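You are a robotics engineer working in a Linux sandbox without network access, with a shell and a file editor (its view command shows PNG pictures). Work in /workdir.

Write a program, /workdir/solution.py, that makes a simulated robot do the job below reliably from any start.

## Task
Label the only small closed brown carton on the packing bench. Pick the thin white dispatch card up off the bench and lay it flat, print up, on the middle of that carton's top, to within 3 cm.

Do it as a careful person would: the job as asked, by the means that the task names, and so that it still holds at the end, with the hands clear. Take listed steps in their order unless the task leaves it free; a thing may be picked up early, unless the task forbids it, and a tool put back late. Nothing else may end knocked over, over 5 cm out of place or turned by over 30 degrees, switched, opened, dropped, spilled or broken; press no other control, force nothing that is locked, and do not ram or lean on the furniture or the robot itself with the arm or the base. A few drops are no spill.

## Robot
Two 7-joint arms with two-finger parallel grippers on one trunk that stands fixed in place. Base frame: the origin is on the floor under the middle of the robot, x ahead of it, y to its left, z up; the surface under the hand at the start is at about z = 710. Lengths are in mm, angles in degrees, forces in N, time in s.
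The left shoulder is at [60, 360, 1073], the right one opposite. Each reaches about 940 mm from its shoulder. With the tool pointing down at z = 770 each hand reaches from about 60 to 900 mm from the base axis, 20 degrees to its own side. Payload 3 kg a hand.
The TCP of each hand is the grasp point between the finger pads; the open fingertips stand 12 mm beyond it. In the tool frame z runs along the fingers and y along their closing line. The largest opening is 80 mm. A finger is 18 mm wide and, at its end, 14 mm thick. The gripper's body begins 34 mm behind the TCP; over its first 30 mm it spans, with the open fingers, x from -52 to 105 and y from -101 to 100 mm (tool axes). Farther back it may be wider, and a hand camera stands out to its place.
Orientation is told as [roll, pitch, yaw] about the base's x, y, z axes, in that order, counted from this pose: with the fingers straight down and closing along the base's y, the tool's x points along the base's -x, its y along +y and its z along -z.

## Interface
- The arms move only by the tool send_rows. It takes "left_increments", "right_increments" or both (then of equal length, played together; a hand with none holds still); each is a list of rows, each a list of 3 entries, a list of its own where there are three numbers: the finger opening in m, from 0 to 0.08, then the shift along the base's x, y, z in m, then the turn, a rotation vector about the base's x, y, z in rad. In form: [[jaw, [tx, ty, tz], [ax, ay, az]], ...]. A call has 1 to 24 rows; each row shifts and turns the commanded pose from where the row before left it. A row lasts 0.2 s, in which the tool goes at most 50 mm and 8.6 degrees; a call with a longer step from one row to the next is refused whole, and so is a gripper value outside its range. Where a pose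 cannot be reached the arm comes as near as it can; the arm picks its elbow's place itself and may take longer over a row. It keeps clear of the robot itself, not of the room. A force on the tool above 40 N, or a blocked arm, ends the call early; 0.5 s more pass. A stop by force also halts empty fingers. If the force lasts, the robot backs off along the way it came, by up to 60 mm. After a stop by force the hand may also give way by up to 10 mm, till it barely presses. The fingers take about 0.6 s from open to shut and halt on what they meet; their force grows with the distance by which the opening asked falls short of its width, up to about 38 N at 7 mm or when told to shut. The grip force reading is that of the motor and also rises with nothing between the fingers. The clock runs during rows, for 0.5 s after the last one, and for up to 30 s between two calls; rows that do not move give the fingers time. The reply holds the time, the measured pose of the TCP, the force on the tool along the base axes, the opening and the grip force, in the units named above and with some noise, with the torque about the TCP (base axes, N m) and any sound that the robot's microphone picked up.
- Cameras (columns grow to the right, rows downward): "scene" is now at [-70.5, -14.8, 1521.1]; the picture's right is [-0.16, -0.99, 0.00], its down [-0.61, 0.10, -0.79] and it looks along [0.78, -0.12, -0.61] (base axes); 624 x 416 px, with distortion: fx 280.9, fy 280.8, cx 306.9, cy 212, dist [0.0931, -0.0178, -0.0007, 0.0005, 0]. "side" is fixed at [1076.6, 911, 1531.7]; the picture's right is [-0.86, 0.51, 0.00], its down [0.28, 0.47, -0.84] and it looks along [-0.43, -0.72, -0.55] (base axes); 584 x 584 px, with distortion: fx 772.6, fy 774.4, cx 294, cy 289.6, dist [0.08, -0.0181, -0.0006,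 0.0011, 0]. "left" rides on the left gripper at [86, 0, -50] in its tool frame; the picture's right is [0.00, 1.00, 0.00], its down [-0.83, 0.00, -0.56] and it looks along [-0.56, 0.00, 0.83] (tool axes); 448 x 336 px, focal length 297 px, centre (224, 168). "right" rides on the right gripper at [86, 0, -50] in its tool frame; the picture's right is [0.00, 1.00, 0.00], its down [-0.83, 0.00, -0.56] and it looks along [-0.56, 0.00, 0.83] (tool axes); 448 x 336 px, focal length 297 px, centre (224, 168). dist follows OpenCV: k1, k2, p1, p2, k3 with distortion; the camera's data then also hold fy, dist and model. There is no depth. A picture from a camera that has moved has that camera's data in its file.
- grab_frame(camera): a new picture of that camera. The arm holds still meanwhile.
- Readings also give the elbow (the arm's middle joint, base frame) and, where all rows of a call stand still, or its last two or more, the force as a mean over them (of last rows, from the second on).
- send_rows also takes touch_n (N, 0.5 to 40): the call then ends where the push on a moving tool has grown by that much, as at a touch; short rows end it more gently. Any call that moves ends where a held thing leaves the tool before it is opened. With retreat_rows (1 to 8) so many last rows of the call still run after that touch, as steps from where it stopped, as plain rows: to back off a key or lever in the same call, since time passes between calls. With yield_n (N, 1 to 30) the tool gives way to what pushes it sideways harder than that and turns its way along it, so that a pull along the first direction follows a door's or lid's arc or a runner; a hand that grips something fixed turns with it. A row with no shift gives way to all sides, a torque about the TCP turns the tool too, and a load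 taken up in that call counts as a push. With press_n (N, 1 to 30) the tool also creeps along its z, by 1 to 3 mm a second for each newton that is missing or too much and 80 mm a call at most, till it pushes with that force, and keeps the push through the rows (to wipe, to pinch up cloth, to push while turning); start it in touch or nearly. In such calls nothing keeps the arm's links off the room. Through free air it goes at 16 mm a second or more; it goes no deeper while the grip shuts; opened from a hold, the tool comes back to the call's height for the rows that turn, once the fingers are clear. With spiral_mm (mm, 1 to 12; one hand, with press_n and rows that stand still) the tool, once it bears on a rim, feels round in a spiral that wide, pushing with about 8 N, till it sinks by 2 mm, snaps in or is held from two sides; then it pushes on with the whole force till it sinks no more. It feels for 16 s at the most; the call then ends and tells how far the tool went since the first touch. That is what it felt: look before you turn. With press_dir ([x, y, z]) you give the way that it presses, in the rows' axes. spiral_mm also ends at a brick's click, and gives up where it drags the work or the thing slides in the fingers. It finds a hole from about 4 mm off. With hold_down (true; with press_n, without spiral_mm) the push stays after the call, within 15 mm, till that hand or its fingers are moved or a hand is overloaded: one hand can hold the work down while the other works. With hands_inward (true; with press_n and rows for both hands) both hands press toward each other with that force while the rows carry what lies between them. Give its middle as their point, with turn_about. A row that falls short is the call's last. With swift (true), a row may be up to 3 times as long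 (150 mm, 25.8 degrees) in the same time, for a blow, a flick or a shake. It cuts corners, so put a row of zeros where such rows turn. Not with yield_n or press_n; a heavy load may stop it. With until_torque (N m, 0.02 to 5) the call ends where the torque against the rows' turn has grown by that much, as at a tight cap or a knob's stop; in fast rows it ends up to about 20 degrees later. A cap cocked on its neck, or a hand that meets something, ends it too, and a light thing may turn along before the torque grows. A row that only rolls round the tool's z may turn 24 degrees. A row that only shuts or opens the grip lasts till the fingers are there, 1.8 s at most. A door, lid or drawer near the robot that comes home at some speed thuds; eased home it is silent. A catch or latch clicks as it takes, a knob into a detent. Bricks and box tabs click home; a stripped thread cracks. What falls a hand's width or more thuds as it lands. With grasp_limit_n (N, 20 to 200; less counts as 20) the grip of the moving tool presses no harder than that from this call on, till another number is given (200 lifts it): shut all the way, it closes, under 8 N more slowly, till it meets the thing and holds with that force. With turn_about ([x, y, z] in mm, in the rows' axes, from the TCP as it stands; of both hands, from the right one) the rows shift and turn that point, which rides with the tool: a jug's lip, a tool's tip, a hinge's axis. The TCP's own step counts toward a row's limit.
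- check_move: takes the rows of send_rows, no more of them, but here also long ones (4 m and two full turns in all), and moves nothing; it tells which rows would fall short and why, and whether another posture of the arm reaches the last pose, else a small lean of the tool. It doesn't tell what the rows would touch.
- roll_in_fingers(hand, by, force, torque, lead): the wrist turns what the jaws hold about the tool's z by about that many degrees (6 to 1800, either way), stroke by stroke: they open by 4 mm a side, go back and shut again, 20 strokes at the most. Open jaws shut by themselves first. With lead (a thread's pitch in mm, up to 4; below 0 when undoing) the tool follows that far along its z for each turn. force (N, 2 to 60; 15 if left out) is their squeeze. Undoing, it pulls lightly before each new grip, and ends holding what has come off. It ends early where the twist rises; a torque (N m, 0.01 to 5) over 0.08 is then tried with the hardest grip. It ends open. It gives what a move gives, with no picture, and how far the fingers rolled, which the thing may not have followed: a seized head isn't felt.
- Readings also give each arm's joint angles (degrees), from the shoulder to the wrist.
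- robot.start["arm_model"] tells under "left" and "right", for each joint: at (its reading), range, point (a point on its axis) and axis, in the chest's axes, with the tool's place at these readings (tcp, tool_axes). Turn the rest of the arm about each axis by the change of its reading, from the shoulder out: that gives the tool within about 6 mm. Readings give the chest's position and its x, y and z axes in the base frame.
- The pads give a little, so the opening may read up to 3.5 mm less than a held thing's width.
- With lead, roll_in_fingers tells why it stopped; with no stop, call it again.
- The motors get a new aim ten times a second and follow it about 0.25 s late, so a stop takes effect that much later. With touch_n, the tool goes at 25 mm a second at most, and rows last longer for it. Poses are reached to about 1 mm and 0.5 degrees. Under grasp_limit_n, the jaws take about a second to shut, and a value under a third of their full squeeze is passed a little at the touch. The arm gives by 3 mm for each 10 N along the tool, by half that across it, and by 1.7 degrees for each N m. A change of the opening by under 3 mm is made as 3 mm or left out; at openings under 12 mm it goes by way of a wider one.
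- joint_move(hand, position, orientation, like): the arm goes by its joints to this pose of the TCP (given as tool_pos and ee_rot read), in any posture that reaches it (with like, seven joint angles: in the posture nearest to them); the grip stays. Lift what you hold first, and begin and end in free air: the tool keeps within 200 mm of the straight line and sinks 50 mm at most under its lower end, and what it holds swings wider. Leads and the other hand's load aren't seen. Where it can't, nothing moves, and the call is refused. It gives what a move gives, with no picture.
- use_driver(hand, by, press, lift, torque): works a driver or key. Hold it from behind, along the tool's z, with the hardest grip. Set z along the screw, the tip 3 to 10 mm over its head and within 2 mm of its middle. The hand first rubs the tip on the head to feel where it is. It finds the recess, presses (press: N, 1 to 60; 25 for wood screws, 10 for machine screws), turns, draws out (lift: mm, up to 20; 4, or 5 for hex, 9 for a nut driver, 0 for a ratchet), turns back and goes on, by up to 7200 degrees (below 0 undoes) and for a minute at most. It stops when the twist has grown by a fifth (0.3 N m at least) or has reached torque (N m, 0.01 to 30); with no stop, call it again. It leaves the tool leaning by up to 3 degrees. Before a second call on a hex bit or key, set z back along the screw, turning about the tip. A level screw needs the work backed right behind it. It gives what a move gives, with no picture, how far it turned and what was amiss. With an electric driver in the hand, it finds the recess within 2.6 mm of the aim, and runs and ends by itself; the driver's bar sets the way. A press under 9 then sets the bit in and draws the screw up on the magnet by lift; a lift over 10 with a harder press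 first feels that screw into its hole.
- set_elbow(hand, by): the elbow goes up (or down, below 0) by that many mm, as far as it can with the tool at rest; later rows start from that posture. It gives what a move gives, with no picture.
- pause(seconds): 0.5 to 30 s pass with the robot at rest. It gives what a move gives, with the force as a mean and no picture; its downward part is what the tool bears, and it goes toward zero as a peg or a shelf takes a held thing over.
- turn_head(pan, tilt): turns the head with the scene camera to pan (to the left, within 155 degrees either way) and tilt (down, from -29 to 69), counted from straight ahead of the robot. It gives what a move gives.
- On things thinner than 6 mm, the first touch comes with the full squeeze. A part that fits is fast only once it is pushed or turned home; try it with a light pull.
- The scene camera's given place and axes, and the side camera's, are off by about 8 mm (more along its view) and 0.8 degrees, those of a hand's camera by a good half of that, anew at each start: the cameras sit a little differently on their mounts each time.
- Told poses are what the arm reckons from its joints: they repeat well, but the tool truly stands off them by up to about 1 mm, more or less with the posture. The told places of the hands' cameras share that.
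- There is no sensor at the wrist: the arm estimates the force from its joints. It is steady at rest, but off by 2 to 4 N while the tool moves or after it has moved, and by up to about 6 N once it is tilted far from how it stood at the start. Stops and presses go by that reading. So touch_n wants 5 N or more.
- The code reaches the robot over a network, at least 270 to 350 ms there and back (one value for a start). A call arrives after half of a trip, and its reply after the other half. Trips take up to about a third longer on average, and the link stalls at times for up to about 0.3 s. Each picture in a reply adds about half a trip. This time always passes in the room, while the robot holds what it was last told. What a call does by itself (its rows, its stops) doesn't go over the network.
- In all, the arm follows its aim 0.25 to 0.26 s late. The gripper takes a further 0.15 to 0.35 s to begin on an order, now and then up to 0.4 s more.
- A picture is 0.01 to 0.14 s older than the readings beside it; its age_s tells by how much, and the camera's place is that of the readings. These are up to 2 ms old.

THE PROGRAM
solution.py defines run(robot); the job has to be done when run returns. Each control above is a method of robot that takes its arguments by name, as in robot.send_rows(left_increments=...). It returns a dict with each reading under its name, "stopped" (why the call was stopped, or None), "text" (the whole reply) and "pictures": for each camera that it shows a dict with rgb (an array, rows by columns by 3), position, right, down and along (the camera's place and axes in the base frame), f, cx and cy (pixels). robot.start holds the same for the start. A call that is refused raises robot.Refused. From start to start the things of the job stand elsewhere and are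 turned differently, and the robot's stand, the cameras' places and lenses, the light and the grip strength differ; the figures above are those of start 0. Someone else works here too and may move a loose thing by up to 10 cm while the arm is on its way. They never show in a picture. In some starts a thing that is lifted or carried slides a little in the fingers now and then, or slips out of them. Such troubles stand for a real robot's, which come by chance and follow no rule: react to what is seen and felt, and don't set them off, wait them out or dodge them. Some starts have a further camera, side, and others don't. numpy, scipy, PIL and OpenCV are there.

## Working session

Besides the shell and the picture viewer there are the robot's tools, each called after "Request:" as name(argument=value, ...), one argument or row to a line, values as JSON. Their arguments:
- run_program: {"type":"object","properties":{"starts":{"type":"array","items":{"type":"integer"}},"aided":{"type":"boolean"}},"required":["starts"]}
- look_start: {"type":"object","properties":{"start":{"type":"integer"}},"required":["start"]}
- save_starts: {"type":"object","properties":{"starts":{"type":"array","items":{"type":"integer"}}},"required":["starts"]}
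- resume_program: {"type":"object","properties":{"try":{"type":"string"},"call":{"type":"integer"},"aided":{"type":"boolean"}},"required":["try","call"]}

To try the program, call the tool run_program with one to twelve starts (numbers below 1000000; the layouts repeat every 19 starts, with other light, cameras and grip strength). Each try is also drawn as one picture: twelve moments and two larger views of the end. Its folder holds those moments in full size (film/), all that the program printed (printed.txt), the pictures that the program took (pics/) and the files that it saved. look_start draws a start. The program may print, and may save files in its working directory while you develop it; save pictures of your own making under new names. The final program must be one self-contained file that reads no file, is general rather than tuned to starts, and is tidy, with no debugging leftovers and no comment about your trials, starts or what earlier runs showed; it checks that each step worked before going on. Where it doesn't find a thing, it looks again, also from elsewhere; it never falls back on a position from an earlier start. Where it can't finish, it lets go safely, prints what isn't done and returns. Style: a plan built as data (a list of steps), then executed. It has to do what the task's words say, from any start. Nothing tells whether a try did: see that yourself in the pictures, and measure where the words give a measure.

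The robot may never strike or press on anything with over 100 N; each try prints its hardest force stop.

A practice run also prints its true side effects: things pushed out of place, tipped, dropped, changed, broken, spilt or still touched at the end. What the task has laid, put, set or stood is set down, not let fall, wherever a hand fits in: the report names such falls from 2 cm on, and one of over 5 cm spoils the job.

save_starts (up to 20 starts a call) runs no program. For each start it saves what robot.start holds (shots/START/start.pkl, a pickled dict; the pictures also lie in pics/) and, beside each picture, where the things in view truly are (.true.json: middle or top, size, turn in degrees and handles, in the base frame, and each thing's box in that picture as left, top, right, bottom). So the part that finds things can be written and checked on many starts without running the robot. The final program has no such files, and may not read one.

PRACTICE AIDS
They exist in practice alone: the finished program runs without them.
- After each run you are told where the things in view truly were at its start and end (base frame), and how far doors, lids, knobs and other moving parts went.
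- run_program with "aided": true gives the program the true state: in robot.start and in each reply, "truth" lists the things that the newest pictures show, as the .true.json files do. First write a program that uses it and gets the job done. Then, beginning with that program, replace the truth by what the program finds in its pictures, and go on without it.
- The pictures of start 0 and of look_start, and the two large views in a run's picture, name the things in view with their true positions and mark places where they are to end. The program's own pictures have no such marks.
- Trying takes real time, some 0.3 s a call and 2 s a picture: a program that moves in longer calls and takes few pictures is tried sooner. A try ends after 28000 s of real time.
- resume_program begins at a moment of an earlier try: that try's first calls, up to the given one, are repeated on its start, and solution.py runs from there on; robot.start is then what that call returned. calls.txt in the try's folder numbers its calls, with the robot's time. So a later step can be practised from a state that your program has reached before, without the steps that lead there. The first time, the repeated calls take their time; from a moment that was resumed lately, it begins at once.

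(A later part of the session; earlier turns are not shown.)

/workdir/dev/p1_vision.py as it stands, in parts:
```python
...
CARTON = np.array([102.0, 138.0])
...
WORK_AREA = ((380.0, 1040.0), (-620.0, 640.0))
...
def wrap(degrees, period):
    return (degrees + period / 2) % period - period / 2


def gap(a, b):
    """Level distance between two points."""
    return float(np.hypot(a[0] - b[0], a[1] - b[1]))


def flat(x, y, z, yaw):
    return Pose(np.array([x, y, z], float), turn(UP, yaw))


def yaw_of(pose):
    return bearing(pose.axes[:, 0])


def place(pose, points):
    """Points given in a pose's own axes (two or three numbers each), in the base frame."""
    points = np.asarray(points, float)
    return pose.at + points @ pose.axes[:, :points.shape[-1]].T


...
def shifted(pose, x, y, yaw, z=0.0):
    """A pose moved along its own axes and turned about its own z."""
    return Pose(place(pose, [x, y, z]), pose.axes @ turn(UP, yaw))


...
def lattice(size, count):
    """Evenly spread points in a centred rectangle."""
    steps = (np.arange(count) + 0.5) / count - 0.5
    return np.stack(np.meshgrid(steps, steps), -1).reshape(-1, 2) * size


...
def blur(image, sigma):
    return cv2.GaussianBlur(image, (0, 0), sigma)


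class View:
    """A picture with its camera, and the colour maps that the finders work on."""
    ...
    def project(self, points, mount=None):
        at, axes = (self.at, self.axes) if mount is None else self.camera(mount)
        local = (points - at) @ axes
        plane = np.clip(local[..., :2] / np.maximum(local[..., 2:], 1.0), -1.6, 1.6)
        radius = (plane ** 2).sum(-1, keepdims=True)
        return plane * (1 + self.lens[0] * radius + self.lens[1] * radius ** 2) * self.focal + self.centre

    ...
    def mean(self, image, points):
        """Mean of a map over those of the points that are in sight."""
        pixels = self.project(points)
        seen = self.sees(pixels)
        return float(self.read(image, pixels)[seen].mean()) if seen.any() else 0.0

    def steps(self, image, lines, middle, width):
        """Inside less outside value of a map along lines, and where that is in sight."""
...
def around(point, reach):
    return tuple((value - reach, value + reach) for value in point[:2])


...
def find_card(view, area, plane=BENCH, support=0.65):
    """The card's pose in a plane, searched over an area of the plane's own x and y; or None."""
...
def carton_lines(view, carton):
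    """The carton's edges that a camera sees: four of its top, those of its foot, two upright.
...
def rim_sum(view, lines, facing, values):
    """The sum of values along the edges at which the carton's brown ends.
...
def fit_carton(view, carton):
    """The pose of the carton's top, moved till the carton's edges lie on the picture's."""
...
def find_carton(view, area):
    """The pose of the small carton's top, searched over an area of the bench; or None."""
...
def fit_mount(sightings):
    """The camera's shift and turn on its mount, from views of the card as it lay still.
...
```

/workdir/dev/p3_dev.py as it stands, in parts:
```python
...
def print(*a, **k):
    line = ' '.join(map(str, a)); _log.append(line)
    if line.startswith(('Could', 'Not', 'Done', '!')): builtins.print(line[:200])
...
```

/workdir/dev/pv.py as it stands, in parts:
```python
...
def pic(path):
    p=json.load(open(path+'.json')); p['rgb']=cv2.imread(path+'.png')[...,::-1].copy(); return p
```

View /workdir/runs/032_start416/film.png

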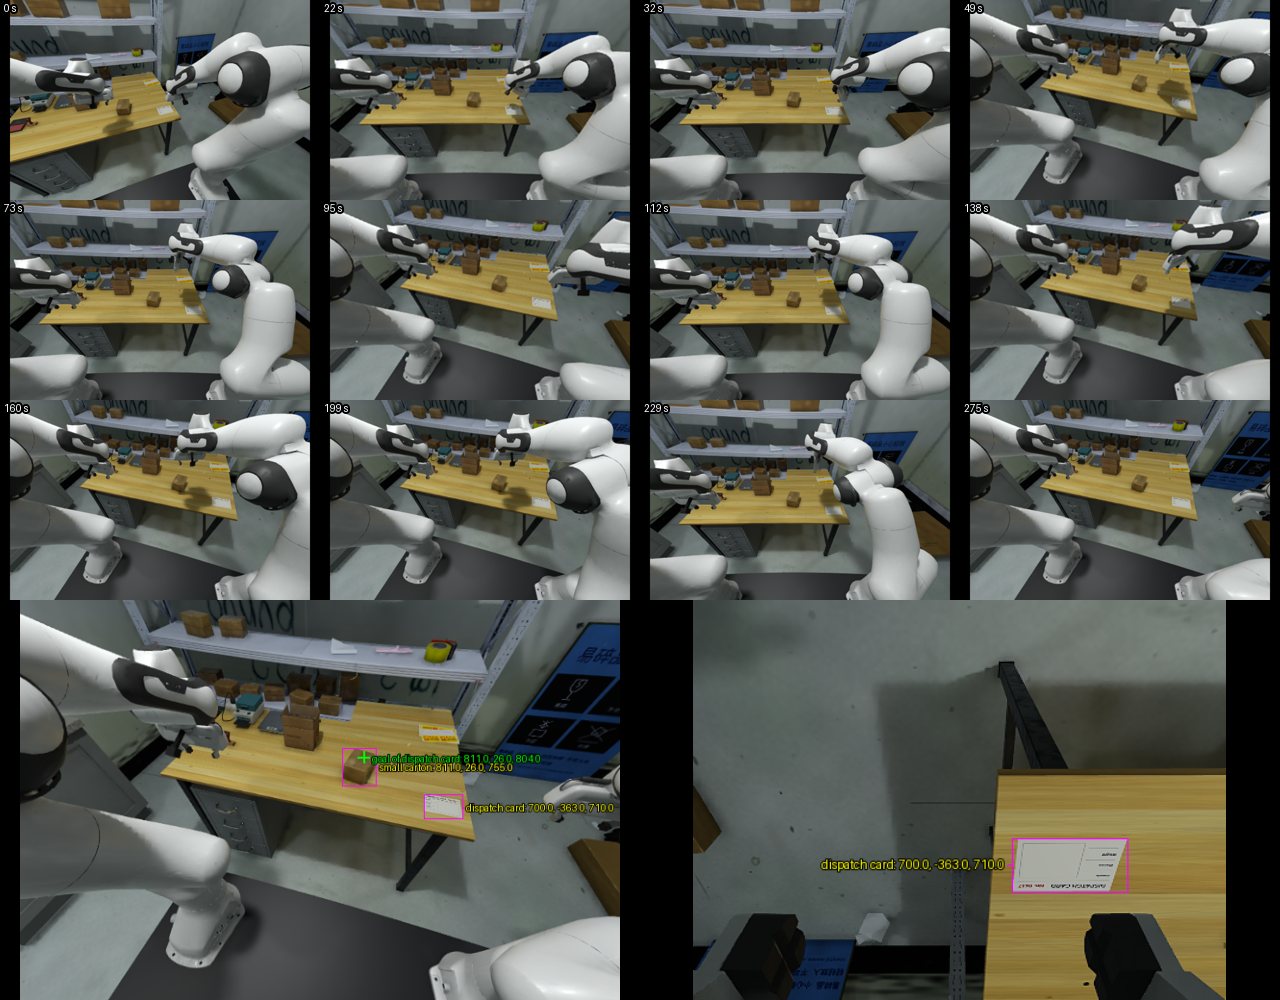

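View /tmp/m31.png

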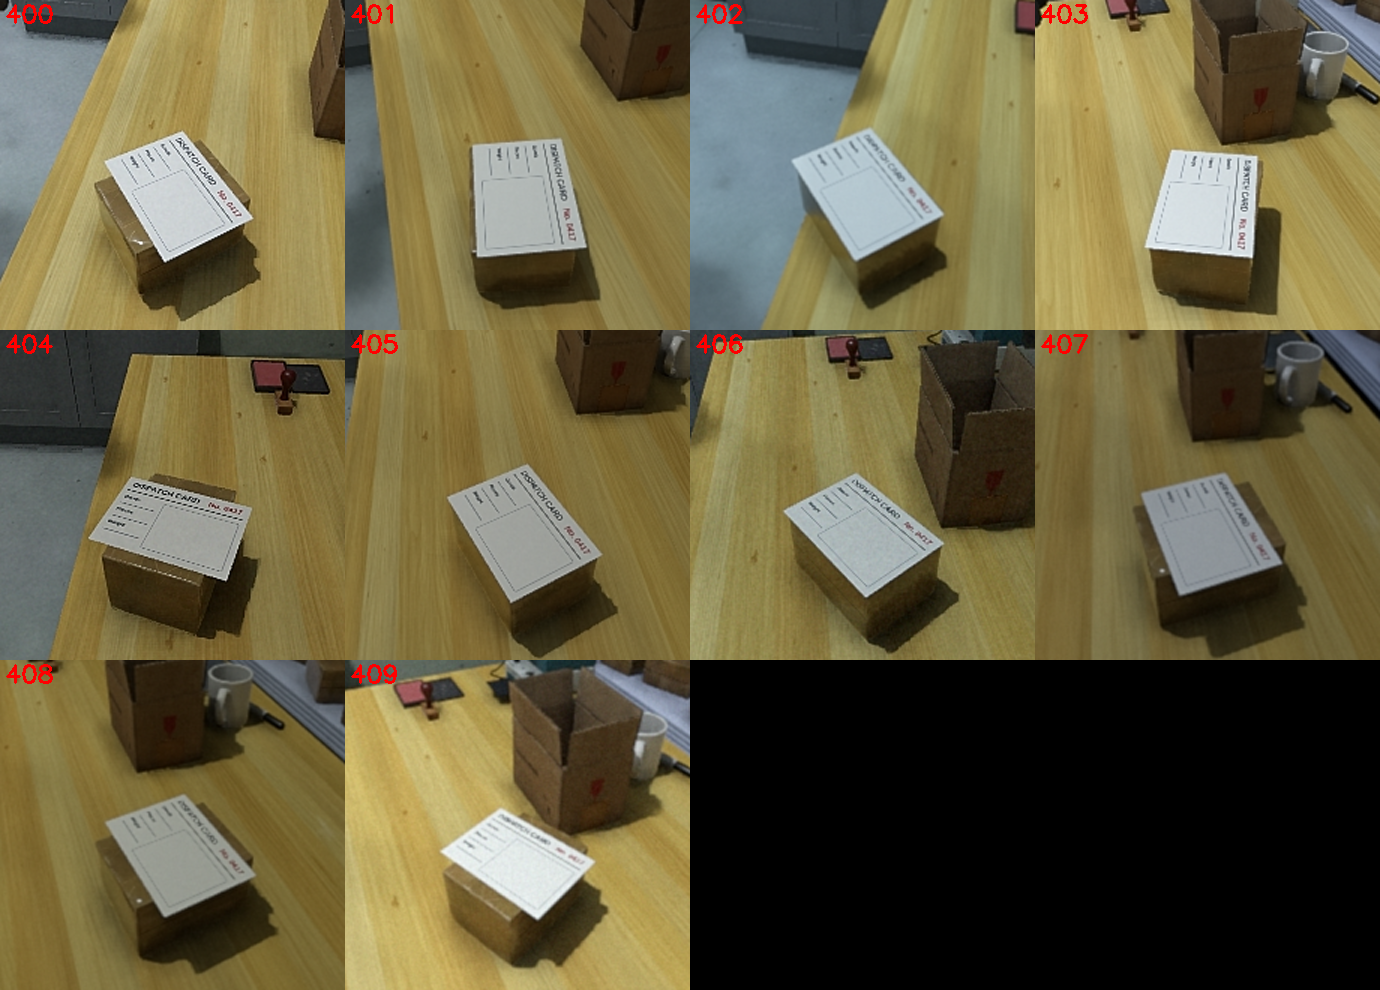

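```bash
cd /workdir; ls runs/032_start416/pics | grep png | head -60; cat dev/pv.py; cat dev/eve.py; cat dev/evg.py; ls dev; head -80 runs/032_start416/calls.txt | cut -c1-150
```

```text
000_left.png
000_right.png
000_scene.png
000_side.png
007_scene.png
010_right.png
014_right.png
017_right.png
021_right.png
023_scene.png
027_right.png
029_scene.png
032_right.png
036_right.png
039_scene.png
042_right.png
046_right.png
050_right.png
053_right.png
057_right.png
061_right.png
062_left.png
064_scene.png
067_right.png
071_right.png
073_scene.png
076_right.png
080_right.png
084_right.png
087_right.png
091_right.png
095_right.png
096_left.png
098_scene.png
101_right.png
105_right.png
107_scene.png
110_right.png
114_right.png
117_right.png
121_right.png
124_right.png
128_right.png
129_left.png
131_scene.png
134_right.png
137_right.png
140_scene.png
143_right.png
146_right.png
150_right.png
153_right.png
157_right.png
160_right.png
161_left.png
163_scene.png
166_right.png
169_right.png
171_scene.png
174_right.png
import json,sys
from p1_vision import *
def pic(path):
    p=json.load(open(path+'.json')); p['rgb']=cv2.imread(path+'.png')[...,::-1].copy(); return p
from evi import *
import sys
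res={}
for r in allrecs(sys.argv[1:] or ('020','021','022','025')):
    if 'edge' not in r['step'] or not r['step'].startswith('find'): continue
    if r['run']=='025_start203' and r['call']>77: continue
    v=mkview(r); e=find_edge(v)
    close=r['camera']=='right' and abs(bearing(v.axes[:,2])-90)<25
    res.setdefault('close' if close else r['camera'],[]).append((r['run'],r['call'],None if e is None else (round(e.at[0]-(-150-e.at[1])*np.tan(np.radians(bearing(e.inward))),1),round(bearing(e.inward),1))))
for k,L in res.items():
    print(k,len(L),'none',[l[:2] for l in L if l[2] is None]); a=np.array([l[2] for l in L if l[2]])
    print('  x mod 50',np.percentile(wrap(a[:,0],50),[0,50,100]).round(1),'slant',np.percentile(a[:,1],[0,50,100]))
from evi import *
from pv import pic
import sys
for n in ('010','014','017'):
    v=View(pic(f'/workdir/runs/024_start113/pics/{n}_right'),True); f=find_card(v,around([638,-175],40)); print(f.at.round(1),card_support(v,f))
res={}
for r in allrecs(sys.argv[1:] or ('020','021','022')):
    if 'dispatch card' not in r['truth'] or not r['step'].startswith('gauge'): continue
    t=r['truth']['dispatch card']; c=flat(*t['centre'],t['yaw']+90)
    for extra in (0,15,-20):
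        p=dict(r['picture']); p['position']=np.array(p['position'])-extra*np.array(p['along'])
        v=mkview(dict(r,picture=p))
        if r['camera']=='right' and np.linalg.norm(v.project(c.at[None])[0]-v.centre)>60: continue
        f=find_card(v,WORK_AREA if r['camera']=='scene' else around(c.at,60))
        res.setdefault((r['camera'],extra),[]).append((0,999,0) if f is None else (card_support(v,f),gap(f.at,c.at),f.at[2]-710))
for k,a in res.items(): a=np.array(a); print(k,len(a),'sup',np.percentile(a[:,0],[0,5,50]).round(2),'err',np.percentile(a[:,1],[50,95,100]).round(0),'z',np.percentile(a[:,2],[0,50,100]).round(0))
col.py
dims.py
evc.py
eve.py
evf.py
evg.py
evh.py
evi.py
evk.py
evm.py
evp.py
final_v1.py
head.py
jj.py
kin.py
last.py
mg.py
mk.sh
mont.py
p1_vision.py
p2_job.py
p2_old.py
p3_dev.py
pv.py
rv.py
sm.py
tv.py
vv.py
x_lay.py
x_peek.py
x_slide.py
x_var.py
1 0.2 s check_move
2 3.2 s send_rows
3 3.5 s check_move
4 5.7 s send_rows
5 7.2 s turn_head
6 7.5 s grab_frame
7 8.4 s check_move
8 11.0 s send_rows
9 11.3 s grab_frame
10 11.9 s check_move
11 14.3 s send_rows
12 14.7 s grab_frame
13 15.3 s check_move
14 18.3 s send_rows
15 18.6 s grab_frame
16 19.2 s check_move
17 22.2 s send_rows
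18 22.5 s grab_frame
19 24.1 s turn_head
20 24.4 s grab_frame
21 25.1 s check_move
22 30.1 s send_rows
23 30.4 s grab_frame
24 32.0 s turn_head
25 32.3 s grab_frame
26 33.5 s check_move
27 36.3 s send_rows
28 36.6 s grab_frame
29 37.6 s check_move
30 40.2 s send_rows
31 40.5 s grab_frame
32 42.9 s turn_head
33 43.2 s grab_frame
34 44.5 s check_move
35 47.1 s send_rows
36 47.5 s grab_frame
37 48.7 s check_move
38 51.3 s send_rows
39 51.6 s grab_frame
40 52.8 s check_move
41 55.8 s send_rows
42 56.1 s grab_frame
43 57.4 s check_move
44 59.9 s send_rows
45 60.2 s grab_frame
46 61.5 s check_move
47 64.2 s send_rows
48 64.6 s grab_frame
49 65.8 s check_move
50 68.9 s send_rows
51 69.2 s grab_frame
52 70.5 s grab_frame
53 72.5 s turn_head
54 72.8 s grab_frame
55 74.0 s check_move
56 75.6 s send_rows
57 75.9 s grab_frame
58 77.1 s check_move
59 79.7 s send_rows
60 80.0 s grab_frame
61 82.3 s turn_head
62 82.6 s grab_frame
63 83.9 s check_move
64 86.5 s send_rows
65 86.8 s grab_frame
66 88.0 s check_move
67 90.7 s send_rows
68 91.0 s grab_frame
69 92.0 s check_move
70 95.0 s send_rows
71 95.3 s grab_frame
72 96.5 s check_move
73 99.0 s send_rows
74 99.3 s grab_frame
75 100.5 s check_move
76 103.3 s send_rows
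77 103.6 s grab_frame
78 104.8 s check_move
79 107.9 s send_rows
80 108.2 s grab_frame
```

```bash
cd /workdir/dev; cat evi.py | head -50; cat > d416.py <<'E'
from pv import *
D='/workdir/runs/032_start416/pics/'
# gauge
S=[]
for n in ('014','017','021'):
    v=View(pic(D+n+'_right'),True); S.append((v,find_card(v,around([700,-363],60))))
mount,err=fit_mount(S); print(mount.round(2),err)
true=flat(811,26,801,78+90)
tiles=[]
for n in ('029_scene','032_right','036_right','039_scene','042_right','046_right','050_right','053_right','057_right','061_right'):
    h='right' in n
    v=View(pic(D+n),h,mount if h else None)
    f=find_carton(v,WORK_AREA)
    out=[]
    for g in (true,shifted(true,0,0,90)):
        ff=fit_carton(v,g)
        lines, facing = carton_lines(v, ff)
        step, seen = v.steps(blur(v.brown, 1.0), lines, ff.at, 4.0)
        found, in_sight, whole = (rim_sum(v, lines, facing, values) for values in ((step > 0.2) & seen, seen, np.ones_like(step)))
        out.append((round(gap(ff.at,true.at)),round(wrap(yaw_of(ff)-yaw_of(true),180)),round(found/max(in_sight,.85*whole),2),round(v.mean(v.wood, place(ff, lattice(CARTON * 0.85, 8))),2)))
    print(n,None if f is None else (f.at.round(),round(yaw_of(f))),out)
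    c=v.project(true.at[None]-[0,0,40])[0].astype(int); r=60 if h else 30
    rgb=np.pad(v.picture['rgb'],((200,200),(200,200),(0,0))); br=np.pad(v.brown,200); c+=200
    a=cv2.resize(rgb[c[1]-r:c[1]+r,c[0]-r:c[0]+r,::-1],(270,270),interpolation=cv2.INTER_CUBIC)
    b=cv2.resize((br[c[1]-r:c[1]+r,c[0]-r:c[0]+r]*255).astype(np.uint8),(270,270))
    cv2.putText(a,n,(3,15),0,.5,(0,0,255),1)
    tiles.append(np.vstack([a,np.dstack([b]*3)]))
cv2.imwrite('/tmp/d.png',np.vstack([np.hstack(tiles[:5]),np.hstack(tiles[5:])]))
E
python d416.py
```

```text
from evk import *
def tc(r):
    L=Pose(*r['left']); t=r['truth']['dispatch card']; h=L.axes[:,2]*[1,1,0]
    tilt=t['tilt'] if t['tilt']<90 else 180-t['tilt']
    h=h/np.linalg.norm(h) if tilt>3 else heading(0)
    return Pose(np.array(t['centre'],float),turn(np.cross(UP,h),tilt)@turn(UP,t['yaw']+90)),t['tilt']>90
if __name__=='__main__':
  R=allrecs(('017','020','021','022')); P=[];tiles=[];low=[]
  for r in R:
    if r['camera']!='right' or 'dispatch card' not in r['truth']: continue
    v=mkview(r); c,down=tc(r)
    if np.linalg.norm(v.project(c.at[None])[0]-v.centre)>110 or np.linalg.norm(v.at-c.at)<200: continue
    c=fit_card(v,c); s=card_support(v,c)
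    if c.at[2]>810:
        if s<0.8: low.append((s,r))
        continue
    if s<0.9: continue
    grid=plan_grid([(-h,h) for h in CARD/2-4],1.0); px=v.project(place(c,grid)); grey=v.read(v.light[...,1],px)
    bh=cv2.morphologyEx(grey,cv2.MORPH_BLACKHAT,np.ones((9,9),np.uint8))
    P.append((down,np.linalg.norm(v.at-c.at),*[(bh>t).mean() for t in(0.04,0.06,0.08,0.1,0.15)],np.percentile(bh,98),np.median(bh),r['run'],r['call'],r['step']))
  A=np.array([p[:9] for p in P],float)
  np.set_printoptions(precision=3,suppress=True,linewidth=150)
  print('up',(A[:,0]==0).sum(),'min',A[A[:,0]==0].min(0)[2:],'max median',A[:,8].max()); print('down',(A[:,0]==1).sum(),'max',A[A[:,0]==1].max(0)[2:])
  for p in sorted([p for p in P if not p[0]],key=lambda p:p[6])[:8]: print(np.array(p[1:9]),p[9:])
  low.sort(key=lambda x:x[0]); print([(round(s,2),r['run'],r['call']) for s,r in low])
  for s,r in low[:6]: tiles.append(r['picture']['rgb'])
  cv2.imwrite('/tmp/m.png',np.vstack([np.hstack(tiles[:3]),np.hstack(tiles[3:6])])[...,::-1])
[ 6.07  0.36  5.07 -0.24 -0.36  0.08] 0.22990550728268702
029_scene (array([809.,  45., 801.]), 82) [(20, 5, 0.66, 0.17), (19, -86, 0.99, 0.02)]
032_right None [(31, -7, 0.26, 0.0), (32, 76, 0.22, 0.16)]
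036_right None [(18, -10, 0.28, 0.0), (2, 89, 0.23, 0.0)]
039_scene (array([798.,  47., 801.]), 81) [(37, -5, 0.65, 0.17), (25, -87, 0.99, 0.01)]
042_right None [(117, 0, 0.39, 0.7), (26, 74, 0.27, 0.08)]
046_right None [(20, -7, 0.29, 0.0), (15, 89, 0.27, 0.01)]
050_right None [(37, 12, 0.16, 0.0), (46, -79, 0.33, 0.09)]
053_right None [(51, -36, 0.36, 0.0), (2, -90, 0.27, 0.0)]
057_right None [(18, 0, 0.23, 0.0), (34, -71, 0.13, 0.0)]
061_right None [(14, 22, 0.27, 0.03), (51, -8, 0.31, 0.24)]
```

View /tmp/d.png

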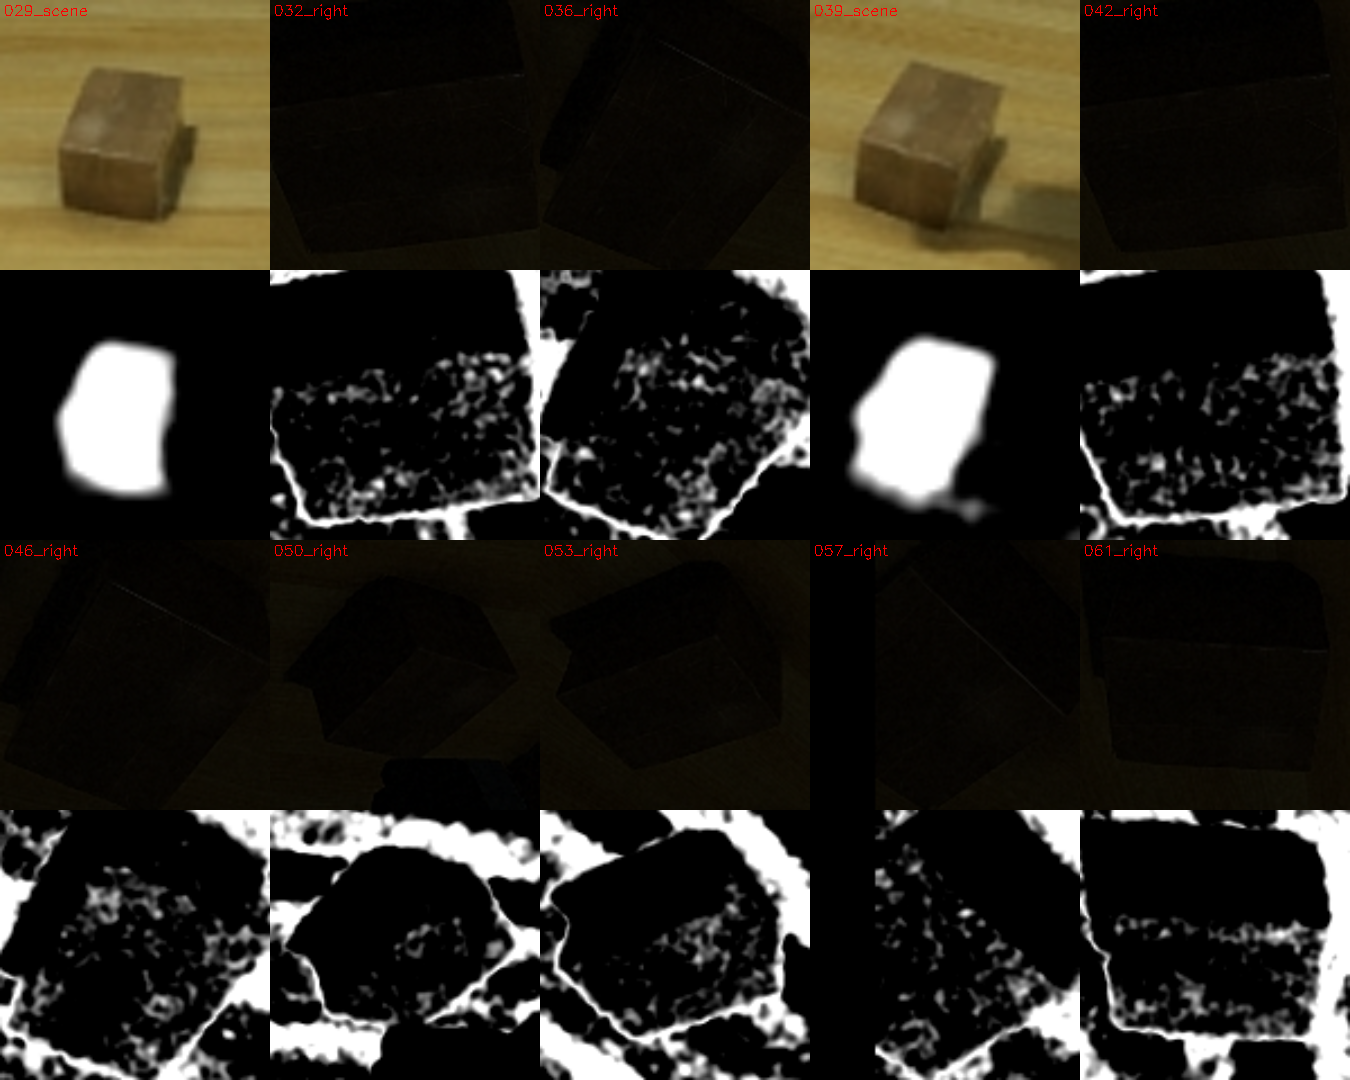

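```bash
cd /workdir/dev; cat > br.py <<'E'
import glob,cv2,numpy as np,sys,json,os
for p in sorted(glob.glob('/workdir/runs/032_start416/pics/*.png')):
    im=cv2.imread(p); print(os.path.basename(p), im.mean().round(1), np.percentile(im,[50,99,100]))
E
python br.py | head -40; python br.py | tail -8; cat /workdir/runs/032_start416/pics/032_right.json; echo; cat /workdir/runs/032_start416/pics/021_right.json
python - <<'E'
import glob,cv2,numpy as np,os
from collections import defaultdict
for d in sorted(glob.glob('/workdir/runs/*')):
    S=defaultdict(list)
    for p in sorted(glob.glob(d+'/pics/*.png')):
        cam=p.split('_')[-1][:-4]
        S[cam].append(cv2.imread(p).mean())
    for c,v in S.items():
        if min(v)<45 or max(v)>175: print(os.path.basename(d),c,np.round(v))
E
```

```text
000_left.png 97.4 [ 88. 183. 255.]
000_right.png 7.0 [ 5. 21. 29.]
000_scene.png 95.7 [ 90. 211. 244.]
000_side.png 86.5 [ 84. 189. 255.]
007_scene.png 88.3 [ 82. 202. 245.]
010_right.png 9.1 [ 9. 23. 40.]
014_right.png 8.5 [ 8. 23. 32.]
017_right.png 6.3 [ 4. 22. 30.]
021_right.png 7.3 [ 6. 21. 31.]
023_scene.png 95.6 [ 88. 209. 245.]
027_right.png 9.7 [10. 25. 37.]
029_scene.png 92.9 [ 85. 210. 245.]
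032_right.png 8.9 [ 8. 21. 29.]
036_right.png 7.6 [ 5. 20. 28.]
039_scene.png 95.0 [ 81. 226. 247.]
042_right.png 8.5 [ 8. 20. 27.]
046_right.png 6.5 [ 5. 18. 26.]
050_right.png 6.9 [ 5. 20. 31.]
053_right.png 8.4 [ 9. 19. 39.]
057_right.png 6.6 [ 5. 17. 35.]
061_right.png 7.7 [ 7. 18. 24.]
062_left.png 88.8 [ 85. 172. 255.]
064_scene.png 97.7 [ 89. 214. 247.]
067_right.png 8.4 [ 8. 20. 28.]
071_right.png 6.9 [ 5. 18. 28.]
073_scene.png 94.8 [ 80. 226. 247.]
076_right.png 7.1 [ 7. 17. 25.]
080_right.png 7.0 [ 5. 19. 32.]
084_right.png 6.5 [ 5. 20. 28.]
087_right.png 8.2 [ 9. 19. 39.]
091_right.png 7.8 [ 6. 20. 41.]
095_right.png 8.3 [ 8. 19. 26.]
096_left.png 95.6 [ 91. 183. 255.]
098_scene.png 97.7 [ 89. 214. 245.]
101_right.png 8.0 [ 7. 19. 26.]
105_right.png 5.9 [ 4. 16. 23.]
107_scene.png 95.2 [ 81. 226. 246.]
110_right.png 8.5 [ 8. 20. 31.]
114_right.png 6.7 [ 5. 18. 30.]
117_right.png 5.9 [ 5. 18. 26.]
205_right.png 7.4 [ 7. 18. 28.]
208_right.png 6.0 [ 4. 17. 29.]
211_right.png 5.6 [ 3. 18. 22.]
215_right.png 7.0 [ 5. 21. 29.]
218_right.png 7.9 [ 8. 18. 38.]
221_right.png 6.6 [ 5. 17. 38.]
225_right.png 8.8 [ 8. 20. 30.]
226_left.png 101.1 [ 96. 193. 255.]
{"position": [722.4, -172.8, 1100.0], "right": [-0.9318, 0.3629, 0.0055], "down": [0.2793, 0.7074, 0.6493], "along": [0.2318, 0.6066, -0.7605], "f": 296.7, "cx": 224.0, "cy": 168.0, "age_s": 0.121}
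{"position": [584.6, -229.7, 1000.7], "right": [0.7743, 0.6329, 0.0021], "down": [0.5184, -0.6361, 0.5716], "along": [0.3631, -0.4415, -0.8205], "f": 296.7, "cx": 224.0, "cy": 168.0, "age_s": 0.111}032_start416 right [ 7.  9.  9.  6.  7. 10.  9.  8.  9.  7.  7.  8.  7.  8.  8.  7.  7.  7.
  7.  8.  8.  8.  8.  6.  9.  7.  6. 10.  8.  8.  8.  6.  8.  8.  8.  9.
  8.  8.  9.  7.  8.  6.  7.  9.  7.  9.  9.  6.  7.  6.  6.  7.  8.  7.
  9.]
```

Request:
save_starts(
  starts=[1000,1001,1002,1003,1004,1005,1006,1007,1008,1009,1010,1011,1012,1013,1014,1015,1016,1017,1018,1019],
)

```text
shots/1000: start.pkl, pics/000_scene.true.json, pics/000_right.true.json, pics/000_left.true.json, pics/000_side.true.json
shots/1001: start.pkl, pics/000_scene.true.json, pics/000_right.true.json, pics/000_left.true.json, pics/000_side.true.json
shots/1002: start.pkl, pics/000_scene.true.json, pics/000_right.true.json, pics/000_left.true.json, pics/000_side.true.json
shots/1003: start.pkl, pics/000_scene.true.json, pics/000_right.true.json, pics/000_left.true.json, pics/000_side.true.json
shots/1004: start.pkl, pics/000_scene.true.json, pics/000_right.true.json, pics/000_left.true.json, pics/000_side.true.json
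shots/1005: start.pkl, pics/000_scene.true.json, pics/000_right.true.json, pics/000_left.true.json, pics/000_side.true.json
shots/1006: start.pkl, pics/000_scene.true.json, pics/000_right.true.json, pics/000_left.true.json, pics/000_side.true.json
shots/1007: start.pkl, pics/000_scene.true.json, pics/000_right.true.json, pics/000_left.true.json, pics/000_side.true.json
shots/1008: start.pkl, pics/000_scene.true.json, pics/000_right.true.json, pics/000_left.true.json, pics/000_side.true.json
shots/1009: start.pkl, pics/000_scene.true.json, pics/000_right.true.json, pics/000_left.true.json, pics/000_side.true.json
shots/1010: start.pkl, pics/000_scene.true.json, pics/000_right.true.json, pics/000_left.true.json, pics/000_side.true.json
shots/1011: start.pkl, pics/000_scene.true.json, pics/000_right.true.json, pics/000_left.true.json, pics/000_side.true.json
shots/1012: start.pkl, pics/000_scene.true.json, pics/000_right.true.json, pics/000_left.true.json, pics/000_side.true.json
shots/1013: start.pkl, pics/000_scene.true.json, pics/000_right.true.json, pics/000_left.true.json, pics/000_side.true.json
shots/1014: start.pkl, pics/000_scene.true.json, pics/000_right.true.json, pics/000_left.true.json, pics/000_side.true.json
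shots/1015: start.pkl, pics/000_scene.true.json, pics/000_right.true.json, pics/000_left.true.json, pics/000_side.true.json
shots/1016: start.pkl, pics/000_scene.true.json, pics/000_right.true.json, pics/000_left.true.json, pics/000_side.true.json
shots/1017: start.pkl, pics/000_scene.true.json, pics/000_right.true.json, pics/000_left.true.json, pics/000_side.true.json
shots/1018: start.pkl, pics/000_scene.true.json, pics/000_right.true.json, pics/000_left.true.json, pics/000_side.true.json
shots/1019: start.pkl, pics/000_scene.true.json, pics/000_right.true.json, pics/000_left.true.json, pics/000_side.true.json
```

Request:
save_starts(
  starts=[1020,1021,1022,1023,1024,1025,1026,1027,1028,1029,1030,1031,1032,1033,1034,1035,1036,1037,1038,1039],
)

```text
shots/1020: start.pkl, pics/000_scene.true.json, pics/000_right.true.json, pics/000_left.true.json, pics/000_side.true.json
shots/1021: start.pkl, pics/000_scene.true.json, pics/000_right.true.json, pics/000_left.true.json, pics/000_side.true.json
shots/1022: start.pkl, pics/000_scene.true.json, pics/000_right.true.json, pics/000_left.true.json, pics/000_side.true.json
shots/1023: start.pkl, pics/000_scene.true.json, pics/000_right.true.json, pics/000_left.true.json, pics/000_side.true.json
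shots/1024: start.pkl, pics/000_scene.true.json, pics/000_right.true.json, pics/000_left.true.json, pics/000_side.true.json
shots/1025: start.pkl, pics/000_scene.true.json, pics/000_right.true.json, pics/000_left.true.json, pics/000_side.true.json
shots/1026: start.pkl, pics/000_scene.true.json, pics/000_right.true.json, pics/000_left.true.json, pics/000_side.true.json
shots/1027: start.pkl, pics/000_scene.true.json, pics/000_right.true.json, pics/000_left.true.json, pics/000_side.true.json
shots/1028: start.pkl, pics/000_scene.true.json, pics/000_right.true.json, pics/000_left.true.json, pics/000_side.true.json
shots/1029: start.pkl, pics/000_scene.true.json, pics/000_right.true.json, pics/000_left.true.json, pics/000_side.true.json
shots/1030: start.pkl, pics/000_scene.true.json, pics/000_right.true.json, pics/000_left.true.json, pics/000_side.true.json
shots/1031: start.pkl, pics/000_scene.true.json, pics/000_right.true.json, pics/000_left.true.json, pics/000_side.true.json
shots/1032: start.pkl, pics/000_scene.true.json, pics/000_right.true.json, pics/000_left.true.json, pics/000_side.true.json
shots/1033: start.pkl, pics/000_scene.true.json, pics/000_right.true.json, pics/000_left.true.json, pics/000_side.true.json
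shots/1034: start.pkl, pics/000_scene.true.json, pics/000_right.true.json, pics/000_left.true.json, pics/000_side.true.json
shots/1035: start.pkl, pics/000_scene.true.json, pics/000_right.true.json, pics/000_left.true.json, pics/000_side.true.json
shots/1036: start.pkl, pics/000_scene.true.json, pics/000_right.true.json, pics/000_left.true.json, pics/000_side.true.json
shots/1037: start.pkl, pics/000_scene.true.json, pics/000_right.true.json, pics/000_left.true.json, pics/000_side.true.json
shots/1038: start.pkl, pics/000_scene.true.json, pics/000_right.true.json, pics/000_left.true.json, pics/000_side.true.json
shots/1039: start.pkl, pics/000_scene.true.json, pics/000_right.true.json, pics/000_left.true.json, pics/000_side.true.json
```

Request:
save_starts(
  starts=[1040,1041,1042,1043,1044,1045,1046,1047,1048,1049,1050,1051,1052,1053,1054,1055,1056,1057,1058,1059],
)

```text
shots/1040: start.pkl, pics/000_scene.true.json, pics/000_right.true.json, pics/000_left.true.json, pics/000_side.true.json
shots/1041: start.pkl, pics/000_scene.true.json, pics/000_right.true.json, pics/000_left.true.json, pics/000_side.true.json
shots/1042: start.pkl, pics/000_scene.true.json, pics/000_right.true.json, pics/000_left.true.json, pics/000_side.true.json
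shots/1043: start.pkl, pics/000_scene.true.json, pics/000_right.true.json, pics/000_left.true.json, pics/000_side.true.json
shots/1044: start.pkl, pics/000_scene.true.json, pics/000_right.true.json, pics/000_left.true.json, pics/000_side.true.json
shots/1045: start.pkl, pics/000_scene.true.json, pics/000_right.true.json, pics/000_left.true.json, pics/000_side.true.json
shots/1046: start.pkl, pics/000_scene.true.json, pics/000_right.true.json, pics/000_left.true.json, pics/000_side.true.json
shots/1047: start.pkl, pics/000_scene.true.json, pics/000_right.true.json, pics/000_left.true.json, pics/000_side.true.json
shots/1048: start.pkl, pics/000_scene.true.json, pics/000_right.true.json, pics/000_left.true.json, pics/000_side.true.json
shots/1049: start.pkl, pics/000_scene.true.json, pics/000_right.true.json, pics/000_left.true.json, pics/000_side.true.json
shots/1050: start.pkl, pics/000_scene.true.json, pics/000_right.true.json, pics/000_left.true.json, pics/000_side.true.json
shots/1051: start.pkl, pics/000_scene.true.json, pics/000_right.true.json, pics/000_left.true.json, pics/000_side.true.json
shots/1052: start.pkl, pics/000_scene.true.json, pics/000_right.true.json, pics/000_left.true.json, pics/000_side.true.json
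shots/1053: start.pkl, pics/000_scene.true.json, pics/000_right.true.json, pics/000_left.true.json, pics/000_side.true.json
shots/1054: start.pkl, pics/000_scene.true.json, pics/000_right.true.json, pics/000_left.true.json, pics/000_side.true.json
shots/1055: start.pkl, pics/000_scene.true.json, pics/000_right.true.json, pics/000_left.true.json, pics/000_side.true.json
shots/1056: start.pkl, pics/000_scene.true.json, pics/000_right.true.json, pics/000_left.true.json, pics/000_side.true.json
shots/1057: start.pkl, pics/000_scene.true.json, pics/000_right.true.json, pics/000_left.true.json, pics/000_side.true.json
shots/1058: start.pkl, pics/000_scene.true.json, pics/000_right.true.json, pics/000_left.true.json, pics/000_side.true.json
shots/1059: start.pkl, pics/000_scene.true.json, pics/000_right.true.json, pics/000_left.true.json, pics/000_side.true.json
```

Request:
save_starts(
  starts=[1060,1061,1062,1063,1064,1065,1066,1067,1068,1069,1070,1071,1072,1073,1074,1075,1076,1077,1078,1079],
)

```text
shots/1060: start.pkl, pics/000_scene.true.json, pics/000_right.true.json, pics/000_left.true.json, pics/000_side.true.json
shots/1061: start.pkl, pics/000_scene.true.json, pics/000_right.true.json, pics/000_left.true.json, pics/000_side.true.json
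shots/1062: start.pkl, pics/000_scene.true.json, pics/000_right.true.json, pics/000_left.true.json, pics/000_side.true.json
shots/1063: start.pkl, pics/000_scene.true.json, pics/000_right.true.json, pics/000_left.true.json, pics/000_side.true.json
shots/1064: start.pkl, pics/000_scene.true.json, pics/000_right.true.json, pics/000_left.true.json, pics/000_side.true.json
shots/1065: start.pkl, pics/000_scene.true.json, pics/000_right.true.json, pics/000_left.true.json, pics/000_side.true.json
shots/1066: start.pkl, pics/000_scene.true.json, pics/000_right.true.json, pics/000_left.true.json, pics/000_side.true.json
shots/1067: start.pkl, pics/000_scene.true.json, pics/000_right.true.json, pics/000_left.true.json, pics/000_side.true.json
shots/1068: start.pkl, pics/000_scene.true.json, pics/000_right.true.json, pics/000_left.true.json, pics/000_side.true.json
shots/1069: start.pkl, pics/000_scene.true.json, pics/000_right.true.json, pics/000_left.true.json, pics/000_side.true.json
shots/1070: start.pkl, pics/000_scene.true.json, pics/000_right.true.json, pics/000_left.true.json, pics/000_side.true.json
shots/1071: start.pkl, pics/000_scene.true.json, pics/000_right.true.json, pics/000_left.true.json, pics/000_side.true.json
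shots/1072: start.pkl, pics/000_scene.true.json, pics/000_right.true.json, pics/000_left.true.json, pics/000_side.true.json
shots/1073: start.pkl, pics/000_scene.true.json, pics/000_right.true.json, pics/000_left.true.json, pics/000_side.true.json
shots/1074: start.pkl, pics/000_scene.true.json, pics/000_right.true.json, pics/000_left.true.json, pics/000_side.true.json
shots/1075: start.pkl, pics/000_scene.true.json, pics/000_right.true.json, pics/000_left.true.json, pics/000_side.true.json
shots/1076: start.pkl, pics/000_scene.true.json, pics/000_right.true.json, pics/000_left.true.json, pics/000_side.true.json
shots/1077: start.pkl, pics/000_scene.true.json, pics/000_right.true.json, pics/000_left.true.json, pics/000_side.true.json
shots/1078: start.pkl, pics/000_scene.true.json, pics/000_right.true.json, pics/000_left.true.json, pics/000_side.true.json
shots/1079: start.pkl, pics/000_scene.true.json, pics/000_right.true.json, pics/000_left.true.json, pics/000_side.true.json
```

Request:
save_starts(
  starts=[1080,1081,1082,1083,1084,1085,1086,1087,1088,1089,1090,1091,1092,1093,1094,1095,1096,1097,1098,1099],
)

```text
shots/1080: start.pkl, pics/000_scene.true.json, pics/000_right.true.json, pics/000_left.true.json, pics/000_side.true.json
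shots/1081: start.pkl, pics/000_scene.true.json, pics/000_right.true.json, pics/000_left.true.json, pics/000_side.true.json
shots/1082: start.pkl, pics/000_scene.true.json, pics/000_right.true.json, pics/000_left.true.json, pics/000_side.true.json
shots/1083: start.pkl, pics/000_scene.true.json, pics/000_right.true.json, pics/000_left.true.json, pics/000_side.true.json
shots/1084: start.pkl, pics/000_scene.true.json, pics/000_right.true.json, pics/000_left.true.json, pics/000_side.true.json
shots/1085: start.pkl, pics/000_scene.true.json, pics/000_right.true.json, pics/000_left.true.json, pics/000_side.true.json
shots/1086: start.pkl, pics/000_scene.true.json, pics/000_right.true.json, pics/000_left.true.json, pics/000_side.true.json
shots/1087: start.pkl, pics/000_scene.true.json, pics/000_right.true.json, pics/000_left.true.json, pics/000_side.true.json
shots/1088: start.pkl, pics/000_scene.true.json, pics/000_right.true.json, pics/000_left.true.json, pics/000_side.true.json
shots/1089: start.pkl, pics/000_scene.true.json, pics/000_right.true.json, pics/000_left.true.json, pics/000_side.true.json
shots/1090: start.pkl, pics/000_scene.true.json, pics/000_right.true.json, pics/000_left.true.json, pics/000_side.true.json
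shots/1091: start.pkl, pics/000_scene.true.json, pics/000_right.true.json, pics/000_left.true.json, pics/000_side.true.json
shots/1092: start.pkl, pics/000_scene.true.json, pics/000_right.true.json, pics/000_left.true.json, pics/000_side.true.json
shots/1093: start.pkl, pics/000_scene.true.json, pics/000_right.true.json, pics/000_left.true.json, pics/000_side.true.json
shots/1094: start.pkl, pics/000_scene.true.json, pics/000_right.true.json, pics/000_left.true.json, pics/000_side.true.json
shots/1095: start.pkl, pics/000_scene.true.json, pics/000_right.true.json, pics/000_left.true.json, pics/000_side.true.json
shots/1096: start.pkl, pics/000_scene.true.json, pics/000_right.true.json, pics/000_left.true.json, pics/000_side.true.json
shots/1097: start.pkl, pics/000_scene.true.json, pics/000_right.true.json, pics/000_left.true.json, pics/000_side.true.json
shots/1098: start.pkl, pics/000_scene.true.json, pics/000_right.true.json, pics/000_left.true.json, pics/000_side.true.json
shots/1099: start.pkl, pics/000_scene.true.json, pics/000_right.true.json, pics/000_left.true.json, pics/000_side.true.json
```

```bash
cd /workdir; ls shots | wc -l; ls shots/1000 shots/1000/pics; df -h /workdir | tail -1
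```

```text
138
shots/1000:
pics
start.pkl

shots/1000/pics:
000_left.json
000_left.png
000_left.true.json
000_right.json
000_right.png
000_right.true.json
000_scene.json
000_scene.png
000_scene.true.json
000_side.json
000_side.png
000_side.true.json
/dev/vda        252G  4.4G   77G   6% /
```

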